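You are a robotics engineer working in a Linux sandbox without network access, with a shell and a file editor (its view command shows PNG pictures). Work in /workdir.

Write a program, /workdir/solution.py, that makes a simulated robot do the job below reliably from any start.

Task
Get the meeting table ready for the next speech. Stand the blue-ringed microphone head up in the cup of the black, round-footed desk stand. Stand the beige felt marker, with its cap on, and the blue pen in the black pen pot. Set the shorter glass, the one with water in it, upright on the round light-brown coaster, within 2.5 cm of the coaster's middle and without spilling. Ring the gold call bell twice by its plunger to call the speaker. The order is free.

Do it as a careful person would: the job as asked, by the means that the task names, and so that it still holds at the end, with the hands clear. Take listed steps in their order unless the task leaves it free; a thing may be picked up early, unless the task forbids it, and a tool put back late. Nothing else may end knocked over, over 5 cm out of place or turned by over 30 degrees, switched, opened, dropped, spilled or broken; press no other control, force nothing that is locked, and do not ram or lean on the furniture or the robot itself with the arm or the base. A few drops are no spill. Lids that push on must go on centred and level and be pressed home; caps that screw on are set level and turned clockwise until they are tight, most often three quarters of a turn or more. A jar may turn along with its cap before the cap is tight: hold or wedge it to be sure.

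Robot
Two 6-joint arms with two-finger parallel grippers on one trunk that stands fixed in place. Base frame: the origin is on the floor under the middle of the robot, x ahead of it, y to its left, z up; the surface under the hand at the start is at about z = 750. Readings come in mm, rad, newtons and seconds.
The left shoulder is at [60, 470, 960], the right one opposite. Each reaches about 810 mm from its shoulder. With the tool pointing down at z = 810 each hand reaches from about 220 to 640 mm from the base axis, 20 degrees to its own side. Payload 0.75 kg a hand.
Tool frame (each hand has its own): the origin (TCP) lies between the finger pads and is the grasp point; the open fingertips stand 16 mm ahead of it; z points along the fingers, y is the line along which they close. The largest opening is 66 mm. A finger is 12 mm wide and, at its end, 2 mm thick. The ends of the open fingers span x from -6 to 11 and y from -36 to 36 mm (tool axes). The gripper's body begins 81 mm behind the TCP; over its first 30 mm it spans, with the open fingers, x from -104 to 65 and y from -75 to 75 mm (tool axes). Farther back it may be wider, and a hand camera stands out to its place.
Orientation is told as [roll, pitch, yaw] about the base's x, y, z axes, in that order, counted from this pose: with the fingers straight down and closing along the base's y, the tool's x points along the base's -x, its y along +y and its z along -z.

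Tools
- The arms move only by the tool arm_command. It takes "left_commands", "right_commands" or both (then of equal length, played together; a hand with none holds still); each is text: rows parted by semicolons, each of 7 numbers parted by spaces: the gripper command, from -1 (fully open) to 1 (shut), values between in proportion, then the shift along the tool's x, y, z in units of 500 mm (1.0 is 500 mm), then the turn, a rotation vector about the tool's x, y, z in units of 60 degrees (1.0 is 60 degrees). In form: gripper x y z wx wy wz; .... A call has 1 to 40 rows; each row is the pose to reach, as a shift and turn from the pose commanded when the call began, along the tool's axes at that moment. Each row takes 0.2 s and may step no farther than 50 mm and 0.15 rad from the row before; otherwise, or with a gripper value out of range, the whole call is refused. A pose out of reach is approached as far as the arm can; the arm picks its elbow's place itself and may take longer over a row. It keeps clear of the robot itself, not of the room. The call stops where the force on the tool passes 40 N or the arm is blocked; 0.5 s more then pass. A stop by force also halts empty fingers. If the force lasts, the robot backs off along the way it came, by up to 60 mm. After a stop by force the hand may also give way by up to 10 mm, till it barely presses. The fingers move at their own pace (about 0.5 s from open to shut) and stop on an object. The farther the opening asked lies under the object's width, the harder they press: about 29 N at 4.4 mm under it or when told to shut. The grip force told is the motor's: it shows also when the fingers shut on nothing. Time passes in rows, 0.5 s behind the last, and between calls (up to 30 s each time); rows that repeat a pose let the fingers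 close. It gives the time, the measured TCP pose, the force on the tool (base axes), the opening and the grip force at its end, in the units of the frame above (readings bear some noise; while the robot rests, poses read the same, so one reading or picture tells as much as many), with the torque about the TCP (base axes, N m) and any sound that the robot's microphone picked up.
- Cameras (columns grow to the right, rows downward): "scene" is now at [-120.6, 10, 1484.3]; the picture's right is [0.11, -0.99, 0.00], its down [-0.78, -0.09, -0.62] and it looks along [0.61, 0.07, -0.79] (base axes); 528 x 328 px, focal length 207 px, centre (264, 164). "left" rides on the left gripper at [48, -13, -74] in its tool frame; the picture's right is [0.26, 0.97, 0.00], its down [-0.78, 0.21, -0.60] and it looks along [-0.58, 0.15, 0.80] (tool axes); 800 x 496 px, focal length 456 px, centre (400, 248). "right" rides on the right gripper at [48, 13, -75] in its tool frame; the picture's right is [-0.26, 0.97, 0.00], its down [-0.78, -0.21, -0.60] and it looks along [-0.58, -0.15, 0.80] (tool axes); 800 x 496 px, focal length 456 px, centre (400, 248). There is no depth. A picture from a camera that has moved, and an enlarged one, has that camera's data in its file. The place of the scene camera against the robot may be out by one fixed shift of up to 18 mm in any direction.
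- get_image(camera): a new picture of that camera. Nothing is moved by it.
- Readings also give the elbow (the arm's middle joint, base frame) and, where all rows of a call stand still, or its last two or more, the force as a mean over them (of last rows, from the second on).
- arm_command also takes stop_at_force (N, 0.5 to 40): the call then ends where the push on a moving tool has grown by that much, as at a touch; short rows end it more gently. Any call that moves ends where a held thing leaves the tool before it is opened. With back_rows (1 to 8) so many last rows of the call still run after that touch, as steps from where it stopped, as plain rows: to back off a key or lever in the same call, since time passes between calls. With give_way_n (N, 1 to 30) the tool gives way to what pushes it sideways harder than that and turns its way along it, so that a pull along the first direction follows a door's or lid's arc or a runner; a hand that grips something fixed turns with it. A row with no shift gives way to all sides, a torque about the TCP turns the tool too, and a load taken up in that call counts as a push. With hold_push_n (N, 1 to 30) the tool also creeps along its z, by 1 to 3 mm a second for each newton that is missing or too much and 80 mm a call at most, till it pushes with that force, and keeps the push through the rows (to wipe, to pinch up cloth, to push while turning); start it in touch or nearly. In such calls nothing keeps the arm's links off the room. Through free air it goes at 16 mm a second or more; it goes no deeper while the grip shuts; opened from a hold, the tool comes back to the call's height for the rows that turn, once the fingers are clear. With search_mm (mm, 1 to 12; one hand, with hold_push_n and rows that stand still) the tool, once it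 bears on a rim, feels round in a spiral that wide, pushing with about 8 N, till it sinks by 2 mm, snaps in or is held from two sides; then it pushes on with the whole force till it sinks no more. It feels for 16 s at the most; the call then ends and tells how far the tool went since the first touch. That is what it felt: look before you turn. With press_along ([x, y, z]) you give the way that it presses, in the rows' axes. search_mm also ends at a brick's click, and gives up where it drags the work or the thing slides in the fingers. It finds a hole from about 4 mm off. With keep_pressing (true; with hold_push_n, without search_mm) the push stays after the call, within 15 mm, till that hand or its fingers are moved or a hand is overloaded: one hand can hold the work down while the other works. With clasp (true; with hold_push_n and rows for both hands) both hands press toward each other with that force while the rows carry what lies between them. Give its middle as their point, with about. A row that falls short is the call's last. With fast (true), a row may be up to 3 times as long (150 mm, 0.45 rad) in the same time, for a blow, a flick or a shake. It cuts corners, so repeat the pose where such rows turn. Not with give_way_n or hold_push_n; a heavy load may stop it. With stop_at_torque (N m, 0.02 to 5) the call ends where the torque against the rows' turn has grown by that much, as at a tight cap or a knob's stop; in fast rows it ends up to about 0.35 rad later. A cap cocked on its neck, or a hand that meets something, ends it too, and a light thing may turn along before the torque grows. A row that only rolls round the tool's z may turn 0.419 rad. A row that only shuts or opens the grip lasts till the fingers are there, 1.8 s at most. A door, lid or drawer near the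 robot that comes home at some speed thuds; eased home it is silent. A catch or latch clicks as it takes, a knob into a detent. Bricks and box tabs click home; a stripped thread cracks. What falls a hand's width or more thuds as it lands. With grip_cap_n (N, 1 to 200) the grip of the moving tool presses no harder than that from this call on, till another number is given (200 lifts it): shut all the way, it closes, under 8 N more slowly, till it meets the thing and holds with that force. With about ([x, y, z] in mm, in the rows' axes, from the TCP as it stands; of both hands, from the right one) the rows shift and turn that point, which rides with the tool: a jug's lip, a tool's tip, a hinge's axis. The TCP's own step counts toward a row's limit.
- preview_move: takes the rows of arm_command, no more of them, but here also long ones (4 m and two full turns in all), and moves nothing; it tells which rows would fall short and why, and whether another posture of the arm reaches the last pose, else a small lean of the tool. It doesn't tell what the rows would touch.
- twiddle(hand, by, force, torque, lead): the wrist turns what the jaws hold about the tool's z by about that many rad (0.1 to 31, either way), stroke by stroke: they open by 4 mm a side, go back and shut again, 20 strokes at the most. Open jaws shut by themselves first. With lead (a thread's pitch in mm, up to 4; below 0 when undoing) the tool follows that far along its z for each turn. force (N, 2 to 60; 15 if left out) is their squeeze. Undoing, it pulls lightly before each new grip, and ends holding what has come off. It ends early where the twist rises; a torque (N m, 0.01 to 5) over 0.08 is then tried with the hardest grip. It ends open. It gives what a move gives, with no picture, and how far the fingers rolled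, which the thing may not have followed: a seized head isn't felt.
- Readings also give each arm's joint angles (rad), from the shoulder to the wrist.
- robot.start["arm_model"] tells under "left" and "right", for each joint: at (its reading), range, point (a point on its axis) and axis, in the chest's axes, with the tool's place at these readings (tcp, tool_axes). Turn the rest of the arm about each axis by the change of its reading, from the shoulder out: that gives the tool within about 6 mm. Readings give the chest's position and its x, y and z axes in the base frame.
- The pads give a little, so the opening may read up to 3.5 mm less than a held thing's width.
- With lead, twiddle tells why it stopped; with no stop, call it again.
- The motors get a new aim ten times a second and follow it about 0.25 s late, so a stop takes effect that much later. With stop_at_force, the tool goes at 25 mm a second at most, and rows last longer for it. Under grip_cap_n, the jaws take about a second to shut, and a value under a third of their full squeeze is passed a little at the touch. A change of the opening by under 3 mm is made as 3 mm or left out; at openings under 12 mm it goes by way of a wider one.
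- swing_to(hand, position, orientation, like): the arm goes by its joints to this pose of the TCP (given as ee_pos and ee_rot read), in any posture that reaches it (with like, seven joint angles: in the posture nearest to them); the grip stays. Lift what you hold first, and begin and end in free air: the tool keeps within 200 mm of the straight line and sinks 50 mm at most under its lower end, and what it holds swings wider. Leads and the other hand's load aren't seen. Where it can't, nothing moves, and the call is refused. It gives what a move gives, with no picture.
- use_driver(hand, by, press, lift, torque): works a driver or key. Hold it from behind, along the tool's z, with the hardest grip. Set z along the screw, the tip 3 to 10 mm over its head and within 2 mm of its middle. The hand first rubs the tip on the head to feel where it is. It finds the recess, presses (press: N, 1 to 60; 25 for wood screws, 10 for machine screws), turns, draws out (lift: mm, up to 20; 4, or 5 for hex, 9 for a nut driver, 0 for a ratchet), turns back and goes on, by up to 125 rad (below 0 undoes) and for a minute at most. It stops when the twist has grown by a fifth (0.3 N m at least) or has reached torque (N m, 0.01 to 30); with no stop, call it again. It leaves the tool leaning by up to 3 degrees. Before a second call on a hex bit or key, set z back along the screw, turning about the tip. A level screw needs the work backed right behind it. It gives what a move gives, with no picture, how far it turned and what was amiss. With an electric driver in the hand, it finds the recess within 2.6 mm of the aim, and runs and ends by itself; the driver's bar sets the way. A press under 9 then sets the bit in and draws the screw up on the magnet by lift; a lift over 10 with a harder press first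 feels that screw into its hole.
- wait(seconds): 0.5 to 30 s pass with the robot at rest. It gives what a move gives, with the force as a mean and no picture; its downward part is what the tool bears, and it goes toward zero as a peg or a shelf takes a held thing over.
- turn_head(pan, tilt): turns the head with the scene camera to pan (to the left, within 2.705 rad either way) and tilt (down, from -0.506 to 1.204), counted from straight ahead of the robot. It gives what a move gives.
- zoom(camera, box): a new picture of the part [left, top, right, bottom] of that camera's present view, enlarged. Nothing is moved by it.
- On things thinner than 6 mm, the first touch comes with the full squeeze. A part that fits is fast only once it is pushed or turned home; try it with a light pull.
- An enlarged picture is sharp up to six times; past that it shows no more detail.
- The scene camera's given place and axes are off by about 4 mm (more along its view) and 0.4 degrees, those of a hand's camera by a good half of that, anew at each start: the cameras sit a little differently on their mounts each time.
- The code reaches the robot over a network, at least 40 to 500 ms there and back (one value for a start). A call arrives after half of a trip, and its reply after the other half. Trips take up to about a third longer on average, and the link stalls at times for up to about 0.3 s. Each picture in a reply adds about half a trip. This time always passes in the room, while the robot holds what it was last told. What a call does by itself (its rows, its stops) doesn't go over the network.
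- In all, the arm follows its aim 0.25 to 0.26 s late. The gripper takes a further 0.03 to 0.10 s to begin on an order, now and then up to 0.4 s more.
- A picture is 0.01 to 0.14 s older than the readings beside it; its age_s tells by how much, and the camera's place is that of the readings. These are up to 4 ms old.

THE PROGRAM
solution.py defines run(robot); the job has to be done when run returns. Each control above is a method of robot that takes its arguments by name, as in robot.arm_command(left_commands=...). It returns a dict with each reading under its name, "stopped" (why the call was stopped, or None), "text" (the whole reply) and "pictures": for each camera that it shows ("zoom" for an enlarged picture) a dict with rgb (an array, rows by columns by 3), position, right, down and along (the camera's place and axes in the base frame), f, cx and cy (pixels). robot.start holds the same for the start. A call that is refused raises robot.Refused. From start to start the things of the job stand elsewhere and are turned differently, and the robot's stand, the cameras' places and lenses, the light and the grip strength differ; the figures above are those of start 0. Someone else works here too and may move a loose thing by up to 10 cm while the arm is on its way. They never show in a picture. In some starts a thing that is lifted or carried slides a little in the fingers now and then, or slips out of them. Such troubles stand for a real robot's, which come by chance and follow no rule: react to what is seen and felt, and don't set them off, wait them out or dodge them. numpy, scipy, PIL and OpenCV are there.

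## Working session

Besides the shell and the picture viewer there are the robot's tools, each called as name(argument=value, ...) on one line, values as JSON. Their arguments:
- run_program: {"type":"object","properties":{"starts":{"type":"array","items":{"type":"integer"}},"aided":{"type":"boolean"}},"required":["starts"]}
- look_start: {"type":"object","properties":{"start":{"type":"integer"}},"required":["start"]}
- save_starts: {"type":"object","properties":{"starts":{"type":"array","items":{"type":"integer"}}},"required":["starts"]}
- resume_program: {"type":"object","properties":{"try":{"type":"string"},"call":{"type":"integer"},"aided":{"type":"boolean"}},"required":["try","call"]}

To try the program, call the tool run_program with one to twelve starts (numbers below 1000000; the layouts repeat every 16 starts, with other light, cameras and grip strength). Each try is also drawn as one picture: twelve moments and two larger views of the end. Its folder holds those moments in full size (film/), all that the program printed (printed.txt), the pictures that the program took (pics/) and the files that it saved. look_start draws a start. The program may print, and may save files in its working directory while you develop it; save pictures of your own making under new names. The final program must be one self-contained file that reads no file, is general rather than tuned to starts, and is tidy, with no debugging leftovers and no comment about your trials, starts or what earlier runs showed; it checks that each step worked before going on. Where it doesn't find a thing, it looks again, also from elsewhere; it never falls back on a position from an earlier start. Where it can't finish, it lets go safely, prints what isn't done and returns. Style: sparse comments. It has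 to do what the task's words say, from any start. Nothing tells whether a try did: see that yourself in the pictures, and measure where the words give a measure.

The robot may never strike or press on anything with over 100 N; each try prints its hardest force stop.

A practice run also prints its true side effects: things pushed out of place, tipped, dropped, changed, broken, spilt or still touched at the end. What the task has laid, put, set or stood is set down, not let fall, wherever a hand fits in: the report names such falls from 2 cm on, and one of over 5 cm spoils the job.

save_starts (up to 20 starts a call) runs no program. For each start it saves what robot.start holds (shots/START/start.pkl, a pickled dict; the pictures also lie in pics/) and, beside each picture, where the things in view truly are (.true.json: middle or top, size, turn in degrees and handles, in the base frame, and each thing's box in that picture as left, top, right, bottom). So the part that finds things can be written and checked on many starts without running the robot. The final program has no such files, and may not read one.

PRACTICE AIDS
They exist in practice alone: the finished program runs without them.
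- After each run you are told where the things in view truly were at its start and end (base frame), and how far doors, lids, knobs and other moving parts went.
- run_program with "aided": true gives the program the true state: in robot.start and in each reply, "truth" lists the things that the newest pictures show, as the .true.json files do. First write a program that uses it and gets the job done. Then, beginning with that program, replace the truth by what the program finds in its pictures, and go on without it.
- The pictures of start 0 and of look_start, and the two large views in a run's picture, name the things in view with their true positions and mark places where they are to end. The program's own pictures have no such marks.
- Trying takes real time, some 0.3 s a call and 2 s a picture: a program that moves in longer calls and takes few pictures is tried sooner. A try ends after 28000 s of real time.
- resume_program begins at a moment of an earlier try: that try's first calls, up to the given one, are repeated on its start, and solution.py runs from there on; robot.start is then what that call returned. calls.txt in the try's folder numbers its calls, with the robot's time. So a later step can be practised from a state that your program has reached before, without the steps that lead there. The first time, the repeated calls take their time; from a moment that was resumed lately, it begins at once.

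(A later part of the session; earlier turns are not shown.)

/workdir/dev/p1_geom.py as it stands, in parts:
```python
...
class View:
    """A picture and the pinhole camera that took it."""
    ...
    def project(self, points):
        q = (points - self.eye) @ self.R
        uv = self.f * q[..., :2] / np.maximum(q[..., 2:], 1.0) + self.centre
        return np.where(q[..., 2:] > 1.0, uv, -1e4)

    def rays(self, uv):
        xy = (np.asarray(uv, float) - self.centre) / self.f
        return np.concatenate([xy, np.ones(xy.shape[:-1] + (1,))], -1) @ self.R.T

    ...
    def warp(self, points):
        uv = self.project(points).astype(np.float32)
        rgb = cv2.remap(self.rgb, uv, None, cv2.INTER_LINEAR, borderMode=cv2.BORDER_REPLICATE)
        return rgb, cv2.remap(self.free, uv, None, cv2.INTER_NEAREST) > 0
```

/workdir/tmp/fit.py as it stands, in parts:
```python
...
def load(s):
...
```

```bash
cd /workdir; cat dev/explore2.py; echo ------; cat tmp/reg3.py; echo ------; cat tmp/fit.py; echo -----; cat tmp/fit2.py; echo ----; cat tmp/lag.py
```

```text
import numpy as np, pickle, os, time
from scipy.spatial.transform import Rotation as Rot
np.set_printoptions(suppress=True,precision=2,linewidth=200)
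R0=np.diag([-1.,1,-1]); IDX=[0,1,3,4,5,6]
def Rz(a): return Rot.from_euler('z',a).as_matrix()
def Ry(a): return Rot.from_euler('y',a).as_matrix()
SG={'left':-1,'right':1}
def fk(h,q):
    s=SG[h];A=Rz(s*q[0]);B=A@Ry(q[1]+q[2]);R=B@Rz(s*q[3])@Ry(q[4])@Rz(s*q[5])
    W=np.array([60,-s*470,960])+A@Ry(q[1])@[59.5,0,300]+B@[0,0,300]
    return W+R[:,2]*199.7,R
def ik(h,p,R,flip=1):
    s=SG[h];w=p-199.7*R[:,2]-[60,-s*470,960];a=np.arctan2(w[1],w[0]);d=np.linalg.norm(w);L=np.hypot(59.5,300);o=np.arctan2(59.5,300)
    if d>595: return None
    e=np.arccos((d*d-L*L-9e4)/(600*L));q2=np.arctan2(np.hypot(*w[:2]),w[2])-np.arctan2(300*np.sin(e),L+300*np.cos(e))-o;q3=e+o
    M=(Rz(a)@Ry(q2+q3)).T@R
    q=np.array([s*a,q2,q3,s*np.arctan2(flip*M[1,2],flip*M[0,2]),flip*np.arccos(M[2,2]),s*np.arctan2(flip*M[2,1],-flip*M[2,0])])
    if abs(q[3])>2.0 or abs(q[5])>3.0 or not -1.8<q[4]<2.15 or q[2]>3.0: return None
    return q
BODY=np.array([[x,y,z] for x in(-104,65) for y in(-75,75) for z in(-81,-140)]+[[0,36,16],[0,-36,16]])
LOG=[]
def run(robot):
    rng=np.random.default_rng(int(robot.start['left_ee_pos'][2]*10))
    def rd(r): return {k:v for k,v in r.items() if k not in('pictures','text')}
    def swing(h,q):
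        p,R=fk(h,q)
        r=robot.swing_to(hand=h,position=p.tolist(),orientation=Rot.from_matrix(R@R0).as_euler('xyz').tolist(),like=np.insert(q,2,0).tolist())
        qm=np.array(r[h+'_joint angles'])[IDX]
        print(h,r['time_s'],r['stopped'],'q',np.degrees(q).round(0),'lag',np.degrees(qm-q))
        return r
    def ori(yaw,tilt,roll=0): return Rz(np.radians(yaw))@Ry(-np.radians(tilt))@R0@Rz(np.radians(roll))
    park={'right':ik('right',np.array([330,-470,1080.]),ori(0,0)),'left':ik('left',np.array([280,400,1080.]),ori(0,0))}
    for h in park: swing(h,park[h])
    r=robot.turn_head(pan=-0.08,tilt=0.86)
    r=robot.get_image(camera='scene');LOG.append(('scene','scene',r,None,None))
    c=r['pictures']['scene'];Rm=np.array([c['right'],c['down'],c['along']])
    P=np.array([[x,y,750] for x in(215,800) for y in(-430,290)]);q=(P-c['position'])@Rm.T;uv=q[:,:2]/q[:,2:]*c['f']+[c['cx'],c['cy']]
    lo,hi=uv.min(0),uv.max(0);z=min(6,1250/c['f']);sz=np.array([528,328])/z
    n=np.ceil((hi-lo)/sz).astype(int)
    print('tiles',n,z,lo,hi)
    for u in np.linspace(lo[0],hi[0]-sz[0],n[0]):
        for v in np.linspace(lo[1],hi[1]-sz[1],n[1]):
            r=robot.zoom(camera='scene',box=[u,v,u+sz[0],v+sz[1]]);LOG.append(('zoom','zoom',r,None,None))
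    for h in ('right','left'):
        k=0;qp=park[h]
        while k<14:
            p=rng.uniform([330,-330,900],[600,60,1000]) if h=='right' else rng.uniform([330,-120,900],[560,210,1000])
            az=np.degrees(np.arctan2(p[1]+470*SG[h],p[0]-60))
            R=ori(az+rng.uniform(-40,40),rng.uniform(-10,85) if k%3==0 else rng.uniform(-10,50),rng.uniform(-180,180))
            q=ik(h,p,R,1)
            if q is None: q=ik(h,p,R,-1)
            if q is None: continue
            ok=True
            for s in np.linspace(0,1,20):
                a,B=fk(h,qp+(q-qp)*s)
                if (a+BODY@B.T)[:,2].min()<895: ok=False
            cam=p+R@[48,13*SG[h],-75];al=R@[-.58,-.15*SG[h],.8]
            if not ok or al[2]>-.65: continue
            t=cam+al*(750-cam[2])/al[2]
            if not(360<t[0]<680 and -400<t[1]<130): continue
            try: r=swing(h,q)
            except robot.Refused as e: print('refused',e);k+=1;continue
            qp=q;k+=1
            r=robot.wait(seconds=0.5)
            i=robot.get_image(camera=h);LOG.append(('cal',h,i,rd(r),q))
        swing(h,park[h])
    pickle.dump((robot.start,LOG),open('log.pkl','wb'))
------
exec(open('dev/p1_geom.py').read())
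import pickle,sys,time
np.set_printoptions(suppress=True,precision=2,linewidth=200)
X0,Y0,N,M=200,-500,680,850
gx,gy=np.meshgrid(X0+np.arange(N),Y0+np.arange(M),indexing='ij')
G=np.stack([gx,gy,gx*0+750],-1).astype(float)
def grain(rgb,ok):
    f=rgb.astype(np.float32)/255
    l=np.log(f[...,2]*.6+f[...,1]*.4+.06)
    s=blur(l,1.0)
    g=np.hypot(cv2.Sobel(s,-1,1,0),cv2.Sobel(s,-1,0,1))/8
    bad=(g>0.055)|(blur(f[...,1],1.5)>.96)
    ok=ok&(cv2.dilate(bad.astype(np.uint8),disc(2))==0)
    w=ok.astype(np.float32)
    def bl(a,s): return blur(a*w,s)/(blur(w,s)+1e-6)
    b=bl(l,1.0)-bl(l,3.5)
    b=b/(np.sqrt(bl(b*b,4))+3e-3)
    return b*w,ok
def fingermask(c,h):
    m=np.ones(c.rgb.shape[:2],np.uint8)
    for p in ([(0,325),(250,170),(275,210),(215,496),(0,496)],[(535,92),(800,105),(800,496),(720,496),(535,140)]):
        p=np.array(p)
        if h=='left': p[:,0]=800-p[:,0]
        cv2.fillPoly(m,[p],0)
    return cv2.erode(m,np.ones((25,25),np.uint8))
def mkref(LOG):
    RF=np.zeros((N,M),np.float32);W=RF.copy();IM=np.zeros((N,M,3),np.uint8)
    for l in LOG:
        if l[0]=='zoom':
            im,ok=View(l[2]['pictures']['zoom']).warp(G);IM[ok]=im[ok]
            f,ok=grain(im,ok);RF+=f;W+=ok
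    return RF/np.maximum(W,1),W>0,IM
def peak(r):
    _,v,_,(b,a)=cv2.minMaxLoc(r)
    if min(a,b)==0 or a==r.shape[0]-1 or b==r.shape[1]-1: return 0,0,0
    return v,a+(r[a+1,b]-r[a-1,b])/(2*(2*v-r[a+1,b]-r[a-1,b])+1e-9),b+(r[a,b+1]-r[a,b-1])/(2*(2*v-r[a,b+1]-r[a,b-1])+1e-9)
def register(c0,RF,RO):
    c=c0;x=np.zeros(6)
    for it,(S,P,st) in enumerate([(60,18,18),(7,14,16),(3,12,14)]):
        im,ok=c.warp(G);d=G-c.eye
        dist=np.linalg.norm(d,axis=-1)
        ok&=dist**2/c.eye[2].__sub__(750)<1100
        F,ok=grain(im,ok)
        RP=np.pad(RF,S);A=[];B=[];W=[]
        for i in range(P,N-P,st):
            for j in range(P,M-P,st):
                if ok[i-P:i+P,j-P:j+P].mean()<.7: continue
                v,a,b=peak(cv2.matchTemplate(RP[i-P:i+P+2*S,j-P:j+P+2*S],F[i-P:i+P,j-P:j+P],cv2.TM_CCORR_NORMED))
                if v<(.3 if it==0 else .4): continue
                A.append(G[i,j]+[a-S,b-S,0]);B.append(G[i,j]);W.append(v)
        if len(A)<8: return None
        A=np.array(A);B=np.array(B);W=np.array(W)
        if it==0:
            H,inl=cv2.estimateAffine2D(B[:,:2].copy(),A[:,:2].copy(),method=cv2.RANSAC,ransacReprojThreshold=4,maxIters=5000)
            k=inl[:,0]>0;A=A[k];B=B[k];W=W[k]
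        B=c.project(B)
        err=lambda x:(c0.nudged(x).on_level(B,750)-A)[:,:2]
        s=optimize.least_squares(lambda x:np.r_[err(x).ravel()/.3,x[:3]/30,x[3:]/.1],x,loss='cauchy' if it else 'soft_l1',x_scale=[1,1,1,.003,.003,.003]); x=s.x
        c=c0.nudged(x); e=np.linalg.norm(err(x),axis=1)
    k=e<.9
    return c,x,A[k],B[k],len(e),k.sum(),np.median(e),np.sqrt(np.diag(np.linalg.inv(s.jac.T@s.jac))),F
if __name__=='__main__':
  for s in sys.argv[1:]:
    start,LOG=pickle.load(open(f'runs/{s}/log.pkl','rb'))
    RF,RO,IM=mkref(LOG);OUT=[]
    for l in [l for l in LOG if l[0]=='cal']:
        h=l[1];c0=View(l[2]['pictures'][h]);c0.free=fingermask(c0,h)
        o=register(c0,RF,RO)
        if o is None: print(h,'none');continue
        c,x,A,B,n,ni,me,sd,F=o
        p=np.array(l[3][h+'_ee_pos']);R=Rotation.from_euler('xyz',l[3][h+'_ee_rot']).as_matrix()@TOOL_DOWN
        pt=c.eye+turn(x[3:])@(p-c0.eye)
        q=np.array(l[3][h+'_joint angles'])[[0,1,3,4,5,6]]
        if s==sys.argv[1]: print(h[0],np.degrees(q).round(0),'dp',(pt-p).round(1),'dw',np.degrees(x[3:]),n,ni,round(me,2))
        pic=dict(l[2]['pictures'][h]);pic['rgb']=np.zeros((2,2,3),np.uint8)
        if ni>25 and ni>.5*n: OUT.append(dict(h=h,q=q,qc=l[4],p=p,R=R,pic=pic,x=x,A=A,B=B))
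    print(s,len(OUT))
    pickle.dump((LOG[0][2]['pictures']['scene'],OUT),open(f'tmp/cal_{s}.pkl','wb'))
    cv2.imwrite('tmp/m.png',np.hstack([IM[...,::-1],np.dstack([np.clip(RF*60+128,0,255).astype(np.uint8)]*3)])[::-1,::-1])
------
exec(open('dev/p1_geom.py').read())
import pickle,sys
np.set_printoptions(suppress=True,precision=2,linewidth=220)
def chain(h,q):
    s=SIDE[h];A=rot_z(s*q[0]);B=A@rot_y(q[1]+q[2]);C=B@rot_z(s*q[3]);D=C@rot_y(q[4]);R=D@rot_z(s*q[5])
    S=np.array([60,-s*470,960.]);E=S+A@rot_y(q[1])@[59.5,0,300];W=E+B@[0,0,300];p=W+R[:,2]*199.7
    ax=np.array([[0,0,s],A[:,1],A[:,1],s*B[:,2],C[:,1],s*R[:,2]]);pt=np.array([S,S,E,W,W,W])
    return p,R,ax,pt
def basis(o,opt):
    h=o['h'];p,R,ax,pt=chain(h,o['q']);eye=np.array(o['pic']['position'])
    J=np.vstack([np.cross(ax,eye-pt).T,ax.T])
    S,E,W=pt[1],pt[2],pt[3]
    ms=[(1,(S+E)/2,.8),(2,(E+W)/2,.6),(4,W+R@[-10,0,70],.8)]
    tau=np.array([sum(m*9.8e-3*np.cross(c-pt[j],-UP)@ax[j] for k,c,m in ms if k>=j or (k==4 and j==5)) for j in range(6)])
    cols=[J*DEG*3];names=['off%d'%j for j in range(6)]
    cols.append(np.vstack([R*3,np.zeros((3,3))]));cols.append(np.vstack([np.zeros((3,3)),R*DEG*.5]));names+=['cam']*6
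    if 'g' in opt: cols.append((J*tau*DEG)[:,1:]);names+=['g%d'%j for j in range(1,6)]
    if 's' in opt: cols.append((J*np.tanh(tau/.03)*DEG)[:,3:]);names+=['s%d'%j for j in range(3,6)]
    if 'b' in opt: cols.append(J*np.clip((o['q']-o['qc']-np.radians([0,1.4,.4,0,0,0]))/np.radians([.15,.8,.4,.2,.2,.2]),-1,1)*DEG*.5);names+=['b%d'%j for j in range(6)]
    if 'B' in opt: cols.append(np.vstack([np.eye(3)*5,np.zeros((3,3))]));cols.append(np.vstack([np.cross(np.eye(3),eye-S).T,np.eye(3)])[:,:2]*DEG);names+=['base']*5
    if 'q' in opt: cols.append(J*(o['q']-[.7,.4,1.4,0,1,0])*DEG);names+=['q%d'%j for j in range(6)]
    if 'L' in opt: cols.append(np.vstack([np.array([unit(E-S),unit(W-E)]).T*3,np.zeros((3,2))]));names+=['len']*2
    if 'T' in opt: cols.append(np.vstack([np.cross(R.T,eye-W).T,R])[:,:2]*DEG*2);names+=['tool']*2
    if 'c' in opt: cols.append(J*np.sin(o['q'])*DEG);cols.append(J*np.cos(o['q'])*DEG);names+=['sin']*6+['cos']*6
    return np.hstack(cols),names
def load(s):
    sc,O=pickle.load(open(f'tmp/cal_{s}.pkl','rb'));S=View(sc)
    for o in O:
        c=View(o['pic']);su=S.project(o['A'])
        f=lambda z:(c.nudged(o['x']+z[:6]).on_level(o['B'],750)-S.nudged(z[6:]).on_level(su,750))[:,:2].ravel()/.4
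        st=np.array([.1]*3+[1e-4]*3+[.1]*3+[1e-4]*3);r=f(np.zeros(12))
        J=np.array([(f(np.eye(12)[i]*st[i])-r)/st[i] for i in range(12)]).T
        o['Q']=np.linalg.qr(np.c_[J,r],mode='r')[:12]
    return O
def fit(O,opt,sp=.5,sr=.1):
    n=basis(O[0],opt)[0].shape[1];N=6+2*n+6*len(O);rows=[];rhs=[]
    ss=np.array([10,10,10,.4*DEG,.4*DEG,.4*DEG]);sv=np.array([sp]*3+[sr*DEG]*3)
    for k,o in enumerate(O):
        A=np.zeros((12,N));Q=o['Q'];b=6+n*(o['h']=='left')
        A[:,:6]=Q[:,6:12]*ss;A[:,b:b+n]=Q[:,:6]@basis(o,opt)[0];A[:,6+2*n+6*k:][:,:6]=Q[:,:6]*sv
        rows.append(A);rhs.append(Q[:,:6]@o['x']-Q[:,12])
    A=np.vstack(rows+[np.eye(N)]);b=np.r_[np.concatenate(rhs),np.zeros(N)]
    x=np.linalg.lstsq(A,b,rcond=None)[0]
    res=x[6+2*n:].reshape(-1,6)*sv
    for k,o in enumerate(O): res[k,:3]+=np.cross(res[k,3:],o['p']-np.array(o['pic']['position']))
    res[:,3:]/=DEG
    return x[:6]*[10,10,10,.4,.4,.4],x[6:6+n],x[6+n:6+2*n],res,((A@x-b)**2).sum()
if __name__=='__main__':
  D={s:load(s) for s in ['003_start1','003_start2','003_start3','003_start6']}
  for opt in ['','g','s','b','B','q','L','T','c','gs','gb','gsb','gsbBqLT']:
    R=[fit(O,opt) for O in D.values()]
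    print(opt.ljust(8),np.sqrt((np.vstack([r[3] for r in R])**2).mean(0)),[int(r[4]) for r in R])
  opt='gsb';print(basis(D['003_start1'][0],opt)[1])
  for O in D.values():
    r=fit(O,opt);print(r[0]);print(r[1]);print(r[2])
-----
exec(open('tmp/fit.py').read().split("if __name__")[0])
def tauf(h,q):
    p,R,ax,pt=chain(h,q);S,E,W=pt[1],pt[2],pt[3]
    ms=[(1,(S+E)/2,.8),(2,(E+W)/2,.6),(5,W+R@[-10,0,70],.8)]
    return np.array([sum(m*9.8e-3*np.cross(c-pt[j],-UP)@ax[j] for k,c,m in ms if k>=j) for j in range(6)])
def run(s,opt):
    sc,O=pickle.load(open(f'tmp/cal_{s}.pkl','rb'));S=View(sc)
    for o in O:
        o['su']=S.project(o['A']);o['v']=View(o['pic']);o['tau']=tauf(o['h'],o['q'])
        o['lag']=np.clip((o['q']-o['qc']-np.radians([0,1.4,.4,0,0,0]))/np.radians([.15,.8,.4,.2,.2,.2]),-1,1)
    n=34
    def f(x,split=False):
        s=S.nudged(x[:6]*[10,10,10,.4*DEG,.4*DEG,.4*DEG]);out=[]
        if 'f' in opt: s.f=s.f*(1+.01*x[6])
        for o in O:
            y=x[7+n*(o['h']=='left'):][:n]
            dq=y[:6]*3*DEG
            if 'g' in opt: dq=dq+y[12:18]*o['tau']*DEG
            if 'b' in opt: dq=dq+y[18:24]*o['lag']*DEG*.3
            if 's' in opt: dq=dq+y[24:30]*np.tanh(o['tau']/.03)*DEG*.5
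            p0,R0,_,_=chain(o['h'],o['q']);p,R,_,_=chain(o['h'],o['q']+dq);D=R@R0.T;v=o['v']
            c=v.at(o['p']+p-p0+D@(v.eye-o['p'])+R@y[6:9]*3,turn(R@y[9:12]*.4*DEG)@D@v.R)
            B=o['B']
            if 'f' in opt: c.f=c.f*(1+.01*y[30])
            if 'k' in opt: d=(B-c.centre)/c.f;B=c.centre+c.f*d*(1+.02*y[31]*(d*d).sum(1,keepdims=True))
            if 'c' in opt: B=B+y[32:34]*2
            out.append((c.on_level(B,750)-s.on_level(o['su'],750))[:,:2].ravel())
        if split: return out
        return np.r_[np.concatenate(out)/.4,x]
    r=optimize.least_squares(f,np.zeros(7+2*n),method='lm')
    e=f(r.x,True)
    print(s,opt.ljust(6),'rms %.3f'%np.sqrt(np.mean(np.concatenate(e)**2)),'mean shift rms',np.sqrt(np.mean([a.reshape(-1,2).mean(0)**2 for a in e])).round(3))
    return r.x
for s in ['003_start1','003_start6']:
    for opt in ['','g','gb','gs','gf','gk','gc','gbsfkc']:
        x=run(s,opt)
    print(x[:7]);
    for y in(x[7:41],x[41:]): print(y[:6]*3,y[6:12],'g',y[12:18],'\n   b',y[18:24],'s',y[24:30],y[30:])
----
exec(open('tmp/fit.py').read().split("def basis")[0])
import glob
def tauf(h,q):
    p,R,ax,pt=chain(h,q);S,E,W=pt[1],pt[2],pt[3]
    ms=[(1,(S+E)/2,.8),(2,(E+W)/2,.6),(5,W+R@[-10,0,70],.8)]
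    return np.array([sum(m*9.8e-3*np.cross(c-pt[j],-UP)@ax[j] for k,c,m in ms if k>=j) for j in range(6)])
D=[]
for n,f in enumerate(sorted(glob.glob('runs/003_*/log.pkl'))):
    s,L=pickle.load(open(f,'rb'));prev={}
    for l in L:
        if l[0]!='cal':continue
        h=l[1];q=np.array(l[3][h+'_joint angles'])[[0,1,3,4,5,6]]
        if h in prev: D.append((np.degrees(l[4]-prev[h]),np.degrees(q-l[4]),tauf(h,q),n*2+(h=='left')))
        prev[h]=l[4]
d,lag,tau,n=map(np.array,zip(*D))
for j in range(6):
    for sg in(1,-1):
        k=d[:,j]*sg>3.5;A=np.c_[np.ones(k.sum()),tau[k,j]];c=np.linalg.lstsq(A,lag[k,j],rcond=None)[0];r=lag[k,j]-A@c
        print(j,sg,k.sum(),c.round(3),'sd',r.std().round(2),'tau',tau[k,j].min().round(2),tau[k,j].max().round(2),np.array([r[n[k]==i].mean() for i in range(8)]) if j in(1,2) else '')
s,L=pickle.load(open('runs/003_start1/log.pkl','rb'))
for l in L[:5]: print({k:v for k,v in l[2]['pictures'][l[1]].items() if k in('f','cx','cy')})
print(L[1][2]['taken'], L[-1][2]['text'][:300])
```

```bash
cd /workdir; cat solution.py; cat tmp/dump.py; python tmp/dump.py | head -60; ls shots/0 shots/0/pics; cat shots/0/pics/000_scene.true.json | head -c 5000
```

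```text
import numpy as np, pickle, os, time
from scipy.spatial.transform import Rotation as Rot
np.set_printoptions(suppress=True,precision=2,linewidth=200)
R0=np.diag([-1.,1,-1]); IDX=[0,1,3,4,5,6]
def Rz(a): return Rot.from_euler('z',a).as_matrix()
def Ry(a): return Rot.from_euler('y',a).as_matrix()
SG={'left':-1,'right':1}
def fk(h,q):
    s=SG[h];A=Rz(s*q[0]);B=A@Ry(q[1]+q[2]);R=B@Rz(s*q[3])@Ry(q[4])@Rz(s*q[5])
    W=np.array([60,-s*470,960])+A@Ry(q[1])@[59.5,0,300]+B@[0,0,300]
    return W+R[:,2]*199.7,R
def ik(h,p,R,flip=1):
    s=SG[h];w=p-199.7*R[:,2]-[60,-s*470,960];a=np.arctan2(w[1],w[0]);d=np.linalg.norm(w);L=np.hypot(59.5,300);o=np.arctan2(59.5,300)
    if d>595: return None
    e=np.arccos((d*d-L*L-9e4)/(600*L));q2=np.arctan2(np.hypot(*w[:2]),w[2])-np.arctan2(300*np.sin(e),L+300*np.cos(e))-o;q3=e+o
    M=(Rz(a)@Ry(q2+q3)).T@R
    q=np.array([s*a,q2,q3,s*np.arctan2(flip*M[1,2],flip*M[0,2]),flip*np.arccos(M[2,2]),s*np.arctan2(flip*M[2,1],-flip*M[2,0])])
    if abs(q[3])>2.0 or abs(q[5])>3.0 or not -1.8<q[4]<2.15 or q[2]>3.0: return None
    return q
BODY=np.array([[x,y,z] for x in(-104,65) for y in(-75,75) for z in(-81,-140)]+[[0,36,16],[0,-36,16]])

LOG=[]
def run(robot):
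    out=open('out.txt','w')
    def pr(*a): print(*a,file=out,flush=True)
    def rd(r): return {k:v for k,v in r.items() if k not in('pictures','text')}
    cmd={};grip={'left':-1,'right':-1}
    def swing(h,q):
        p,R=fk(h,q)
        r=robot.swing_to(hand=h,position=p.tolist(),orientation=Rot.from_matrix(R@R0).as_euler('xyz').tolist(),like=np.insert(q,2,0).tolist())
        cmd[h]=(p,R);return r
    def ori(yaw,tilt,roll=0): return Rz(np.radians(yaw))@Ry(-np.radians(tilt))@R0@Rz(np.radians(roll))
    def rows(h,P,g=None,**k):
        if g is not None: grip[h]=g
        p0,Rc=cmd[h]
        t=';'.join(' '.join('%.5f'%v for v in [grip[h],*(Rc.T@(p-p0)/500),*(Rot.from_matrix(Rc.T@R).as_rotvec()/np.radians(60))]) for p,R in P)
        r=robot.arm_command(**{h+'_commands':t},**k);cmd[h]=P[-1];return r
    def meas(h,r): return np.array(r[h+'_ee_pos']),Rot.from_euler('xyz',r[h+'_ee_rot']).as_matrix()@R0
    def extra(r): return [l for l in r['text'].split('\n') if not l.startswith(('left','right','chest','head','time'))]
    def shift(h,d,n=1,**k):
        p,R=cmd[h];r=rows(h,[(p+np.array(d)*(i+1)/n,R) for i in range(n)],**k)
        pr(r['time_s'],'cmd',cmd[h][0],'meas',meas(h,r)[0],'F',r[h+'_ft_force'],r['stopped'],extra(r));return r
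    def zoom(p,half=140,tag=''):
        c=robot.get_image(camera='scene')['pictures']['scene'];q=np.array([c['right'],c['down'],c['along']])@(p-c['position']);uv=q[:2]/q[2]*c['f']+[c['cx'],c['cy']];w=half/q[2]*c['f']
        r=robot.zoom(camera='scene',box=[uv[0]-w*1.6,uv[1]-w,uv[0]+w*1.6,uv[1]+w]);LOG.append(('grip','zoom',r,last,tag))
    swing('left',ik('left',np.array([280,400,1080.]),ori(0,0)))
    robot.turn_head(pan=-0.08,tilt=0.7)
    h='right'
    for o in [(90,48,0),(90,48,90),(90,48,-90),(0,-38,0),(80,90,48),(80,90,-42),(80,90,138)]:
        p=np.array([300,-40,1060.]);R=ori(*o)
        if o[0]==90: R=Ry(np.radians(-45))@ori(90,90,o[2])
        q=ik(h,p,R,1)
        if q is None: q=ik(h,p,R,-1)
        if q is None: pr('no ik',o);continue
        try: last=rd(swing(h,q))
        except robot.Refused as e: pr(o,e);continue
        zoom(p-R[:,2]*70,110,o)
    swing(h,ik(h,np.array([400,-400,900.]),ori(0,0)))
    for g in (-1,-.5,0,.5,.8,1):
        r=rows(h,[cmd[h]]*4,g);pr(g,r['right_width'],r['right_finger_force'])
        LOG.append(('fing',h,robot.get_image(camera=h),rd(r),g))
    pr('friction')
    q=ik(h,np.array([520,-350,850.]),ori(15,25));swing(h,q)
    for j,steps in [(1,[.4]*6+[-.4]*10+[.1]*3+[2,.1,.1,.1]),(0,[.1]*7+[-.1]*9),(2,[.25]*6+[-.25]*8)]:
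        for s in steps:
            q=q.copy();q[j]+=np.radians(s);r=rows(h,[fk(h,q)]);m=ik(h,*meas(h,r))
            pr(j,s,'cmd %.2f meas %.2f'%(np.degrees(q[j]),np.degrees(m[j])),'lag',np.degrees(m-q))
        for k in range(2):
            r=robot.wait(seconds=3);pr('wait',np.degrees(ik(h,*meas(h,r))-q))
    pr('touch')
    swing(h,ik(h,np.array([520,-380,830.]),ori(15,25)))
    shift(h,[0,0,-52],3)
    for i in range(12): shift(h,[0,0,-2.5])
    for i in range(8): shift(h,[0,0,5])
    shift(h,[0,0,20],2)
    pr('stop');shift(h,[0,0,-70],14,stop_at_force=6)
    r=shift(h,[0,0,0],2);shift(h,[0,0,80],3)
    pr('bell')
    swing(h,ik(h,np.array([520,-330,960.]),ori(15,25)))
    R=ori(32,40);top=np.array([650,-100,811.])-R[:,2]*13
    swing(h,ik(h,top+[0,0,90],R));last=rd(shift(h,[0,0,-70],4));zoom(top,70)
    for i in range(12): last=rd(shift(h,[0,0,-2.5]))
    zoom(top,70);LOG.append(('bell',h,robot.get_image(camera=h),last,0))
    shift(h,[0,0,50],2)
    shift(h,[0,0,-50],2)
    shift(h,[0,0,50],2)
    shift(h,[0,0,50],2)
    pickle.dump((robot.start,LOG),open('log.pkl','wb'))
import json,pickle,glob,numpy as np
for s in range(16):
    th={}
    for c in ['scene','left','right']:
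        for t in json.load(open(f'shots/{s}/pics/000_{c}.true.json'))['things']:
            th[t['name']+('_top' if 'top' in t else '')]=t
    d=pickle.load(open(f'shots/{s}/start.pkl','rb'))
    print('---',s,d['left_ee_pos'],d['right_ee_pos'],d['chest position'],d['head pan, tilt'], d['pictures']['scene']['position'],d['pictures']['scene']['f'],d['pictures']['left']['f'],d['pictures']['right']['f'])
    for k,t in sorted(th.items()):
        print('   ',k,t.get('centre',t.get('top')),t.get('size'),t.get('yaw'),t.get('tilt'),t.get('foot_top_z'),t.get('axis',''))
--- 0 [330.6, 127.1, 1037.9] [370.1, -194.3, 998.9] [-0.0, 0.0, 960.1] [0.115, 0.908] [-120.6   10.  1484.3] 207.3 456.1 456.1
    bell plunger [650.0, -100.0, 809.0] None None None None [0.0, 0.0, -1.0]
    blue microphone switch [347.0, -257.0, 789.0] None None None None [0.99, 0.13, 0.05]
    blue microphone's battery cap [240.0, -260.0, 764.0] [33.0, 33.0, 36.0] 91.0 93 [741.0, 787.0] 
    blue-ringed microphone [349.0, -246.0, 770.0] [50.0, 50.0, 205.0] 91.0 93 [731.0, 809.0] 
    call bell [650.0, -100.0, 773.0] [86.0, 86.0, 46.0] 0.0 0 [750.0, 796.0] 
    coaster [392.0, 102.0, 753.0] [100.0, 100.0, 6.0] 3.0 0 [750.0, 756.0] 
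    cup of the desk stand_top [550.0, -230.0, 770.0] [39.0, 39.0] 0.0 None None 
    felt marker [511.0, 193.0, 758.0] [16.0, 16.0, 125.0] -79.0 90 [748.0, 768.0] 
    marker cap [454.0, 183.0, 760.0] [19.0, 17.0, 40.0] -79.0 90 [748.0, 771.0] 
    microphone desk stand [550.0, -230.0, 797.0] [124.0, 124.0, 95.0] 0.0 0 [750.0, 845.0] 
    mobile phone [355.0, 208.0, 755.0] [137.0, 70.0, 10.0] 3.0 0 [750.0, 760.0] 
    pen [490.0, -121.0, 755.0] [142.0, 12.0, 10.0] 177.0 0 [750.0, 760.0] 
    pen pot [530.0, 70.0, 799.0] [80.0, 80.0, 98.0] 0.0 0 [750.0, 848.0] 
    pen pot_top [530.0, 70.0, 754.0] [55.0, 55.0] 0.0 None None 
    phone stopwatch key [416.0, 211.0, 761.0] None None None None [0.0, 0.0, -1.0]
    water glass [348.0, -73.0, 810.0] [64.0, 62.0, 120.0] 121.0 0 [750.0, 870.0] 
--- 1 [338.3, 104.2, 1002.4] [315.3, -161.9, 1045.4] [0.1, 0.1, 959.9] [0.234, 0.93] [-123.9   19.8 1482.4] 212.5 456.1 456.1
    bell plunger [650.0, -100.0, 809.0] None None None None [0.0, 0.0, -1.0]
    blue microphone switch [347.0, -257.0, 789.0] None None None None [0.99, 0.13, 0.05]
    blue microphone's battery cap [240.0, -260.0, 764.0] [33.0, 33.0, 36.0] 91.0 93 [741.0, 787.0] 
    blue-ringed microphone [349.0, -246.0, 770.0] [50.0, 50.0, 205.0] 91.0 93 [731.0, 809.0] 
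    coaster [338.0, 5.0, 753.0] [100.0, 100.0, 6.0] 81.0 0 [750.0, 756.0] 
    cup of the desk stand_top [550.0, -230.0, 770.0] [39.0, 39.0] 0.0 None None 
    felt marker [511.0, 193.0, 758.0] [16.0, 16.0, 125.0] -79.0 90 [748.0, 768.0] 
    marker cap [454.0, 183.0, 760.0] [19.0, 17.0, 40.0] -79.0 90 [748.0, 771.0] 
    microphone desk stand [550.0, -230.0, 797.0] [124.0, 124.0, 95.0] 0.0 0 [750.0, 845.0] 
    mobile phone [355.0, 208.0, 755.0] [137.0, 70.0, 10.0] 3.0 0 [750.0, 760.0] 
    pen [528.0, -53.0, 755.0] [142.0, 12.0, 10.0] 122.0 0 [750.0, 760.0] 
    pen pot [530.0, 70.0, 799.0] [80.0, 80.0, 98.0] 0.0 0 [750.0, 848.0] 
    pen pot_top [530.0, 70.0, 754.0] [55.0, 55.0] 0.0 None None 
    phone stopwatch key [416.0, 211.0, 761.0] None None None None [0.0, 0.0, -1.0]
    water glass [355.0, -117.0, 810.0] [64.0, 62.0, 120.0] -134.0 0 [750.0, 870.0] 
    wooden gavel [646.0, 130.0, 786.0] [252.0, 110.0, 56.0] 0.0 12 [733.0, 839.0] 
--- 2 [335.5, 115.6, 1051.4] [376.5, -181.9, 1003.8] [-0.2, 0.0, 959.9] [0.094, 1.004] [-127.6    7.5 1476.3] 228.3 456.1 456.1
    bell plunger [650.0, -100.0, 809.0] None None None None [0.0, 0.0, -1.0]
    blue microphone switch [347.0, -257.0, 789.0] None None None None [0.99, 0.13, 0.05]
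    blue microphone's battery cap [240.0, -260.0, 764.0] [33.0, 33.0, 36.0] 91.0 93 [741.0, 787.0] 
    blue-ringed microphone [349.0, -246.0, 770.0] [50.0, 50.0, 205.0] 91.0 93 [731.0, 809.0] 
    call bell [650.0, -100.0, 773.0] [86.0, 86.0, 46.0] 0.0 0 [750.0, 796.0] 
    coaster [321.0, 105.0, 753.0] [100.0, 100.0, 6.0] -178.0 0 [750.0, 756.0] 
    cup of the desk stand_top [550.0, -230.0, 770.0] [39.0, 39.0] 0.0 None None 
    felt marker [511.0, 193.0, 758.0] [16.0, 16.0, 125.0] -79.0 90 [748.0, 768.0] 
    marker cap [454.0, 183.0, 760.0] [19.0, 17.0, 40.0] -79.0 90 [748.0, 771.0] 
    microphone desk stand [550.0, -230.0, 797.0] [124.0, 124.0, 95.0] 0.0 0 [750.0, 845.0] 
    mobile phone [355.0, 208.0, 755.0] [137.0, 70.0, 10.0] 3.0 0 [750.0, 760.0] 
    pen [555.0, -66.0, 755.0] [142.0, 12.0, 10.0] -89.0 0 [750.0, 760.0] 
    pen pot [440.0, 78.0, 799.0] [80.0, 80.0, 98.0] -97.0 0 [750.0, 848.0] 
    phone stopwatch key [416.0, 211.0, 761.0] None None None None [0.0, 0.0, -1.0]
    water glass [351.0, -24.0, 810.0] [64.0, 62.0, 120.0] 23.0 0 [750.0, 870.0] 
--- 3 [351.4, 41.3, 974.6] [366.6, -264.3, 1092.4] [0.0, -0.0, 960.0] [-0.307, 0.744] [-114.2  -29.3 1499.4] 250.4 456.1 456.1
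    bell plunger [650.0, -150.0, 809.0] None None None None [0.0, 0.0, -1.0]
    blue microphone's battery cap [240.0, -310.0, 764.0] [33.0, 33.0, 36.0] 91.0 93 [741.0, 787.0] 
    blue-ringed microphone [349.0, -296.0, 770.0] [50.0, 50.0, 205.0] 91.0 93 [731.0, 809.0] 
    call bell [650.0, -150.0, 773.0] [86.0, 86.0, 46.0] 0.0 0 [750.0, 796.0] 
    coaster [391.0, 33.0, 753.0] [100.0, 100.0, 6.0] -113.0 0 [750.0, 756.0] 
    cup of the desk stand_top [550.0, -280.0, 770.0] [39.0, 39.0] 0.0 None None 
    felt marker [511.0, 143.0, 758.0] [16.0, 16.0, 125.0] -79.0 90 [748.0, 768.0] 
    marker cap [454.0, 133.0, 760.0] [19.0, 17.0, 40.0] -79.0 90 [748.0, 771.0] 
    microphone desk stand [550.0, -280.0, 797.0] [124.0, 124.0, 95.0] 0.0 0 [750.0, 845.0] 
shots/0:
pics
start.pkl

shots/0/pics:
000_left.json
000_left.png
000_left.true.json
000_right.json
000_right.png
000_right.true.json
000_scene.json
000_scene.png
000_scene.true.json
{"time_s": 0.0, "things": [{"name": "blue-ringed microphone", "centre": [349.0, -246.0, 770.0], "size": [50.0, 50.0, 205.0], "yaw": 91.0, "tilt": 93, "foot_top_z": [731.0, 809.0], "box": [330, 165, 351, 210]}, {"name": "cup of the desk stand", "top": [550.0, -230.0, 770.0], "size": [39.0, 39.0], "yaw": 0.0}, {"name": "felt marker", "centre": [511.0, 193.0, 758.0], "size": [16.0, 16.0, 125.0], "yaw": -79.0, "tilt": 90, "foot_top_z": [748.0, 768.0], "box": [238, 140, 242, 156]}, {"name": "pen pot", "top": [530.0, 70.0, 754.0], "size": [55.0, 55.0], "yaw": 0.0}, {"name": "pen", "centre": [490.0, -121.0, 755.0], "size": [142.0, 12.0, 10.0], "yaw": 177.0, "tilt": 0, "foot_top_z": [750.0, 760.0], "box": [307, 148, 309, 167]}, {"name": "water glass", "centre": [348.0, -73.0, 810.0], "size": [64.0, 62.0, 120.0], "yaw": 121.0, "tilt": 0, "foot_top_z":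 [750.0, 870.0], "box": [289, 162, 309, 192]}, {"name": "coaster", "centre": [392.0, 102.0, 753.0], "size": [100.0, 100.0, 6.0], "yaw": 3.0, "tilt": 0, "foot_top_z": [750.0, 756.0], "box": [245, 164, 268, 183]}, {"name": "bell plunger", "centre": [650.0, -100.0, 809.0], "handles": [[650.0, -100.0, 811.0]], "moves": "slides", "axis": [0.0, 0.0, -1.0], "now": -0.0, "shut_open": [0.0, 6.0]}, {"name": "blue microphone switch", "centre": [347.0, -257.0, 789.0], "handles": [[347.0, -257.0, 790.0]], "moves": "slides", "axis": [0.99, 0.13, 0.05], "now": -0.0, "shut_open": [0.0, 10.0]}, {"name": "blue microphone's battery cap", "centre": [240.0, -260.0, 764.0], "size": [33.0, 33.0, 36.0], "yaw": 91.0, "tilt": 93, "foot_top_z": [741.0, 787.0], "box": [342, 207, 353, 220]}, {"name": "mobile phone", "centre": [355.0, 208.0, 755.0], "size": [137.0, 70.0, 10.0], "yaw": 3.0, "tilt": 0, "foot_top_z": [750.0, 760.0], "box": [219, 165, 240, 193]}, {"name": "microphone desk stand", "centre": [550.0, -230.0, 797.0], "size": [124.0, 124.0, 95.0], "yaw": 0.0, "tilt": 0, "foot_top_z": [750.0, 845.0], "box": [317, 135, 345, 163]}, {"name": "phone stopwatch key", "centre": [416.0, 211.0, 761.0], "handles": [[416.0, 211.0, 762.0]], "moves": "slides", "axis": [0.0, 0.0, -1.0], "now": -0.0, "shut_open": [0.0, 1.0]}, {"name": "marker cap", "centre": [454.0, 183.0, 760.0], "size": [19.0, 17.0, 40.0], "yaw": -79.0, "tilt": 90, "foot_top_z": [748.0, 771.0], "box": [238, 155, 242, 164]}, {"name": "pen pot", "centre": [530.0, 70.0, 799.0], "size": [80.0, 80.0, 98.0], "yaw": 0.0, "tilt": 0, "foot_top_z": [750.0, 848.0], "box": [258, 129, 276, 157]}, {"name": "call bell", "centre": [650.0, -100.0, 773.0], "size": [86.0, 86.0, 46.0], "yaw": 0.0, "tilt": 0, "foot_top_z": [750.0, 796.0], "box": [294, 126, 311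, 142]}]}Traceback (most recent call last):
  File "/workdir/tmp/dump.py", line 10, in <module>
    print('   ',k,t.get('centre',t.get('top')),t.get('size'),t.get('yaw'),t.get('tilt'),t.get('foot_top_z'),t.get('axis',''))
    ~~~~~^^^^^^^^^^^^^^^^^^^^^^^^^^^^^^^^^^^^^^^^^^^^^^^^^^^^^^^^^^^^^^^^^^^^^^^^^^^^^^^^^^^^^^^^^^^^^^^^^^^^^^^^^^^^^^^^^^^^
BrokenPipeError: [Errno 32] Broken pipe
```

View /workdir/start0/pics/000_scene.png

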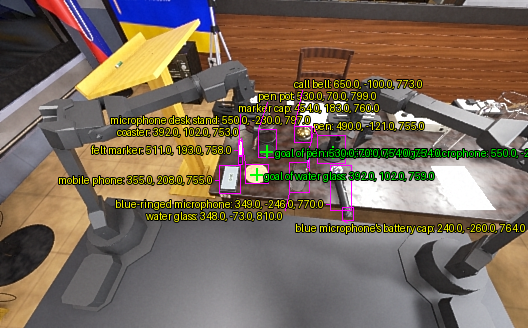

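```bash
cd /workdir; cat > tmp/t.py <<'E'
exec(open('dev/p1_geom.py').read())
import pickle,sys
for n,s in enumerate(['003_start1','003_start6']):
    start,LOG=pickle.load(open(f'runs/{s}/log.pkl','rb'))
    S=View(LOG[0][2]['pictures']['scene'])
    T=[View(l[2]['pictures']['zoom']) for l in LOG if l[0]=='zoom']
    print(len(T),T[0].f,T[0].rgb.shape,S.f)
    k=T[0].f/S.f
    u,v=np.meshgrid(np.arange(1500),np.arange(1000))
    c=S.project(np.array([480,-70,790.]))
    uv=np.stack([(u-750)/k/1.3+c[0],(v-500)/k/1.3+c[1]],-1)
    P=S.eye+S.rays(uv)*500
    im=np.zeros((1000,1500,3),np.uint8)
    for t in T:
        a,ok=t.warp(P);im[ok]=a[ok]
    cv2.imwrite(f'tmp/m{n}.png',im[...,::-1])
E
python tmp/t.py
```

```text
9 1249.2 (328, 528, 3) 212.5
9 1250.0 (328, 528, 3) 264.0
```

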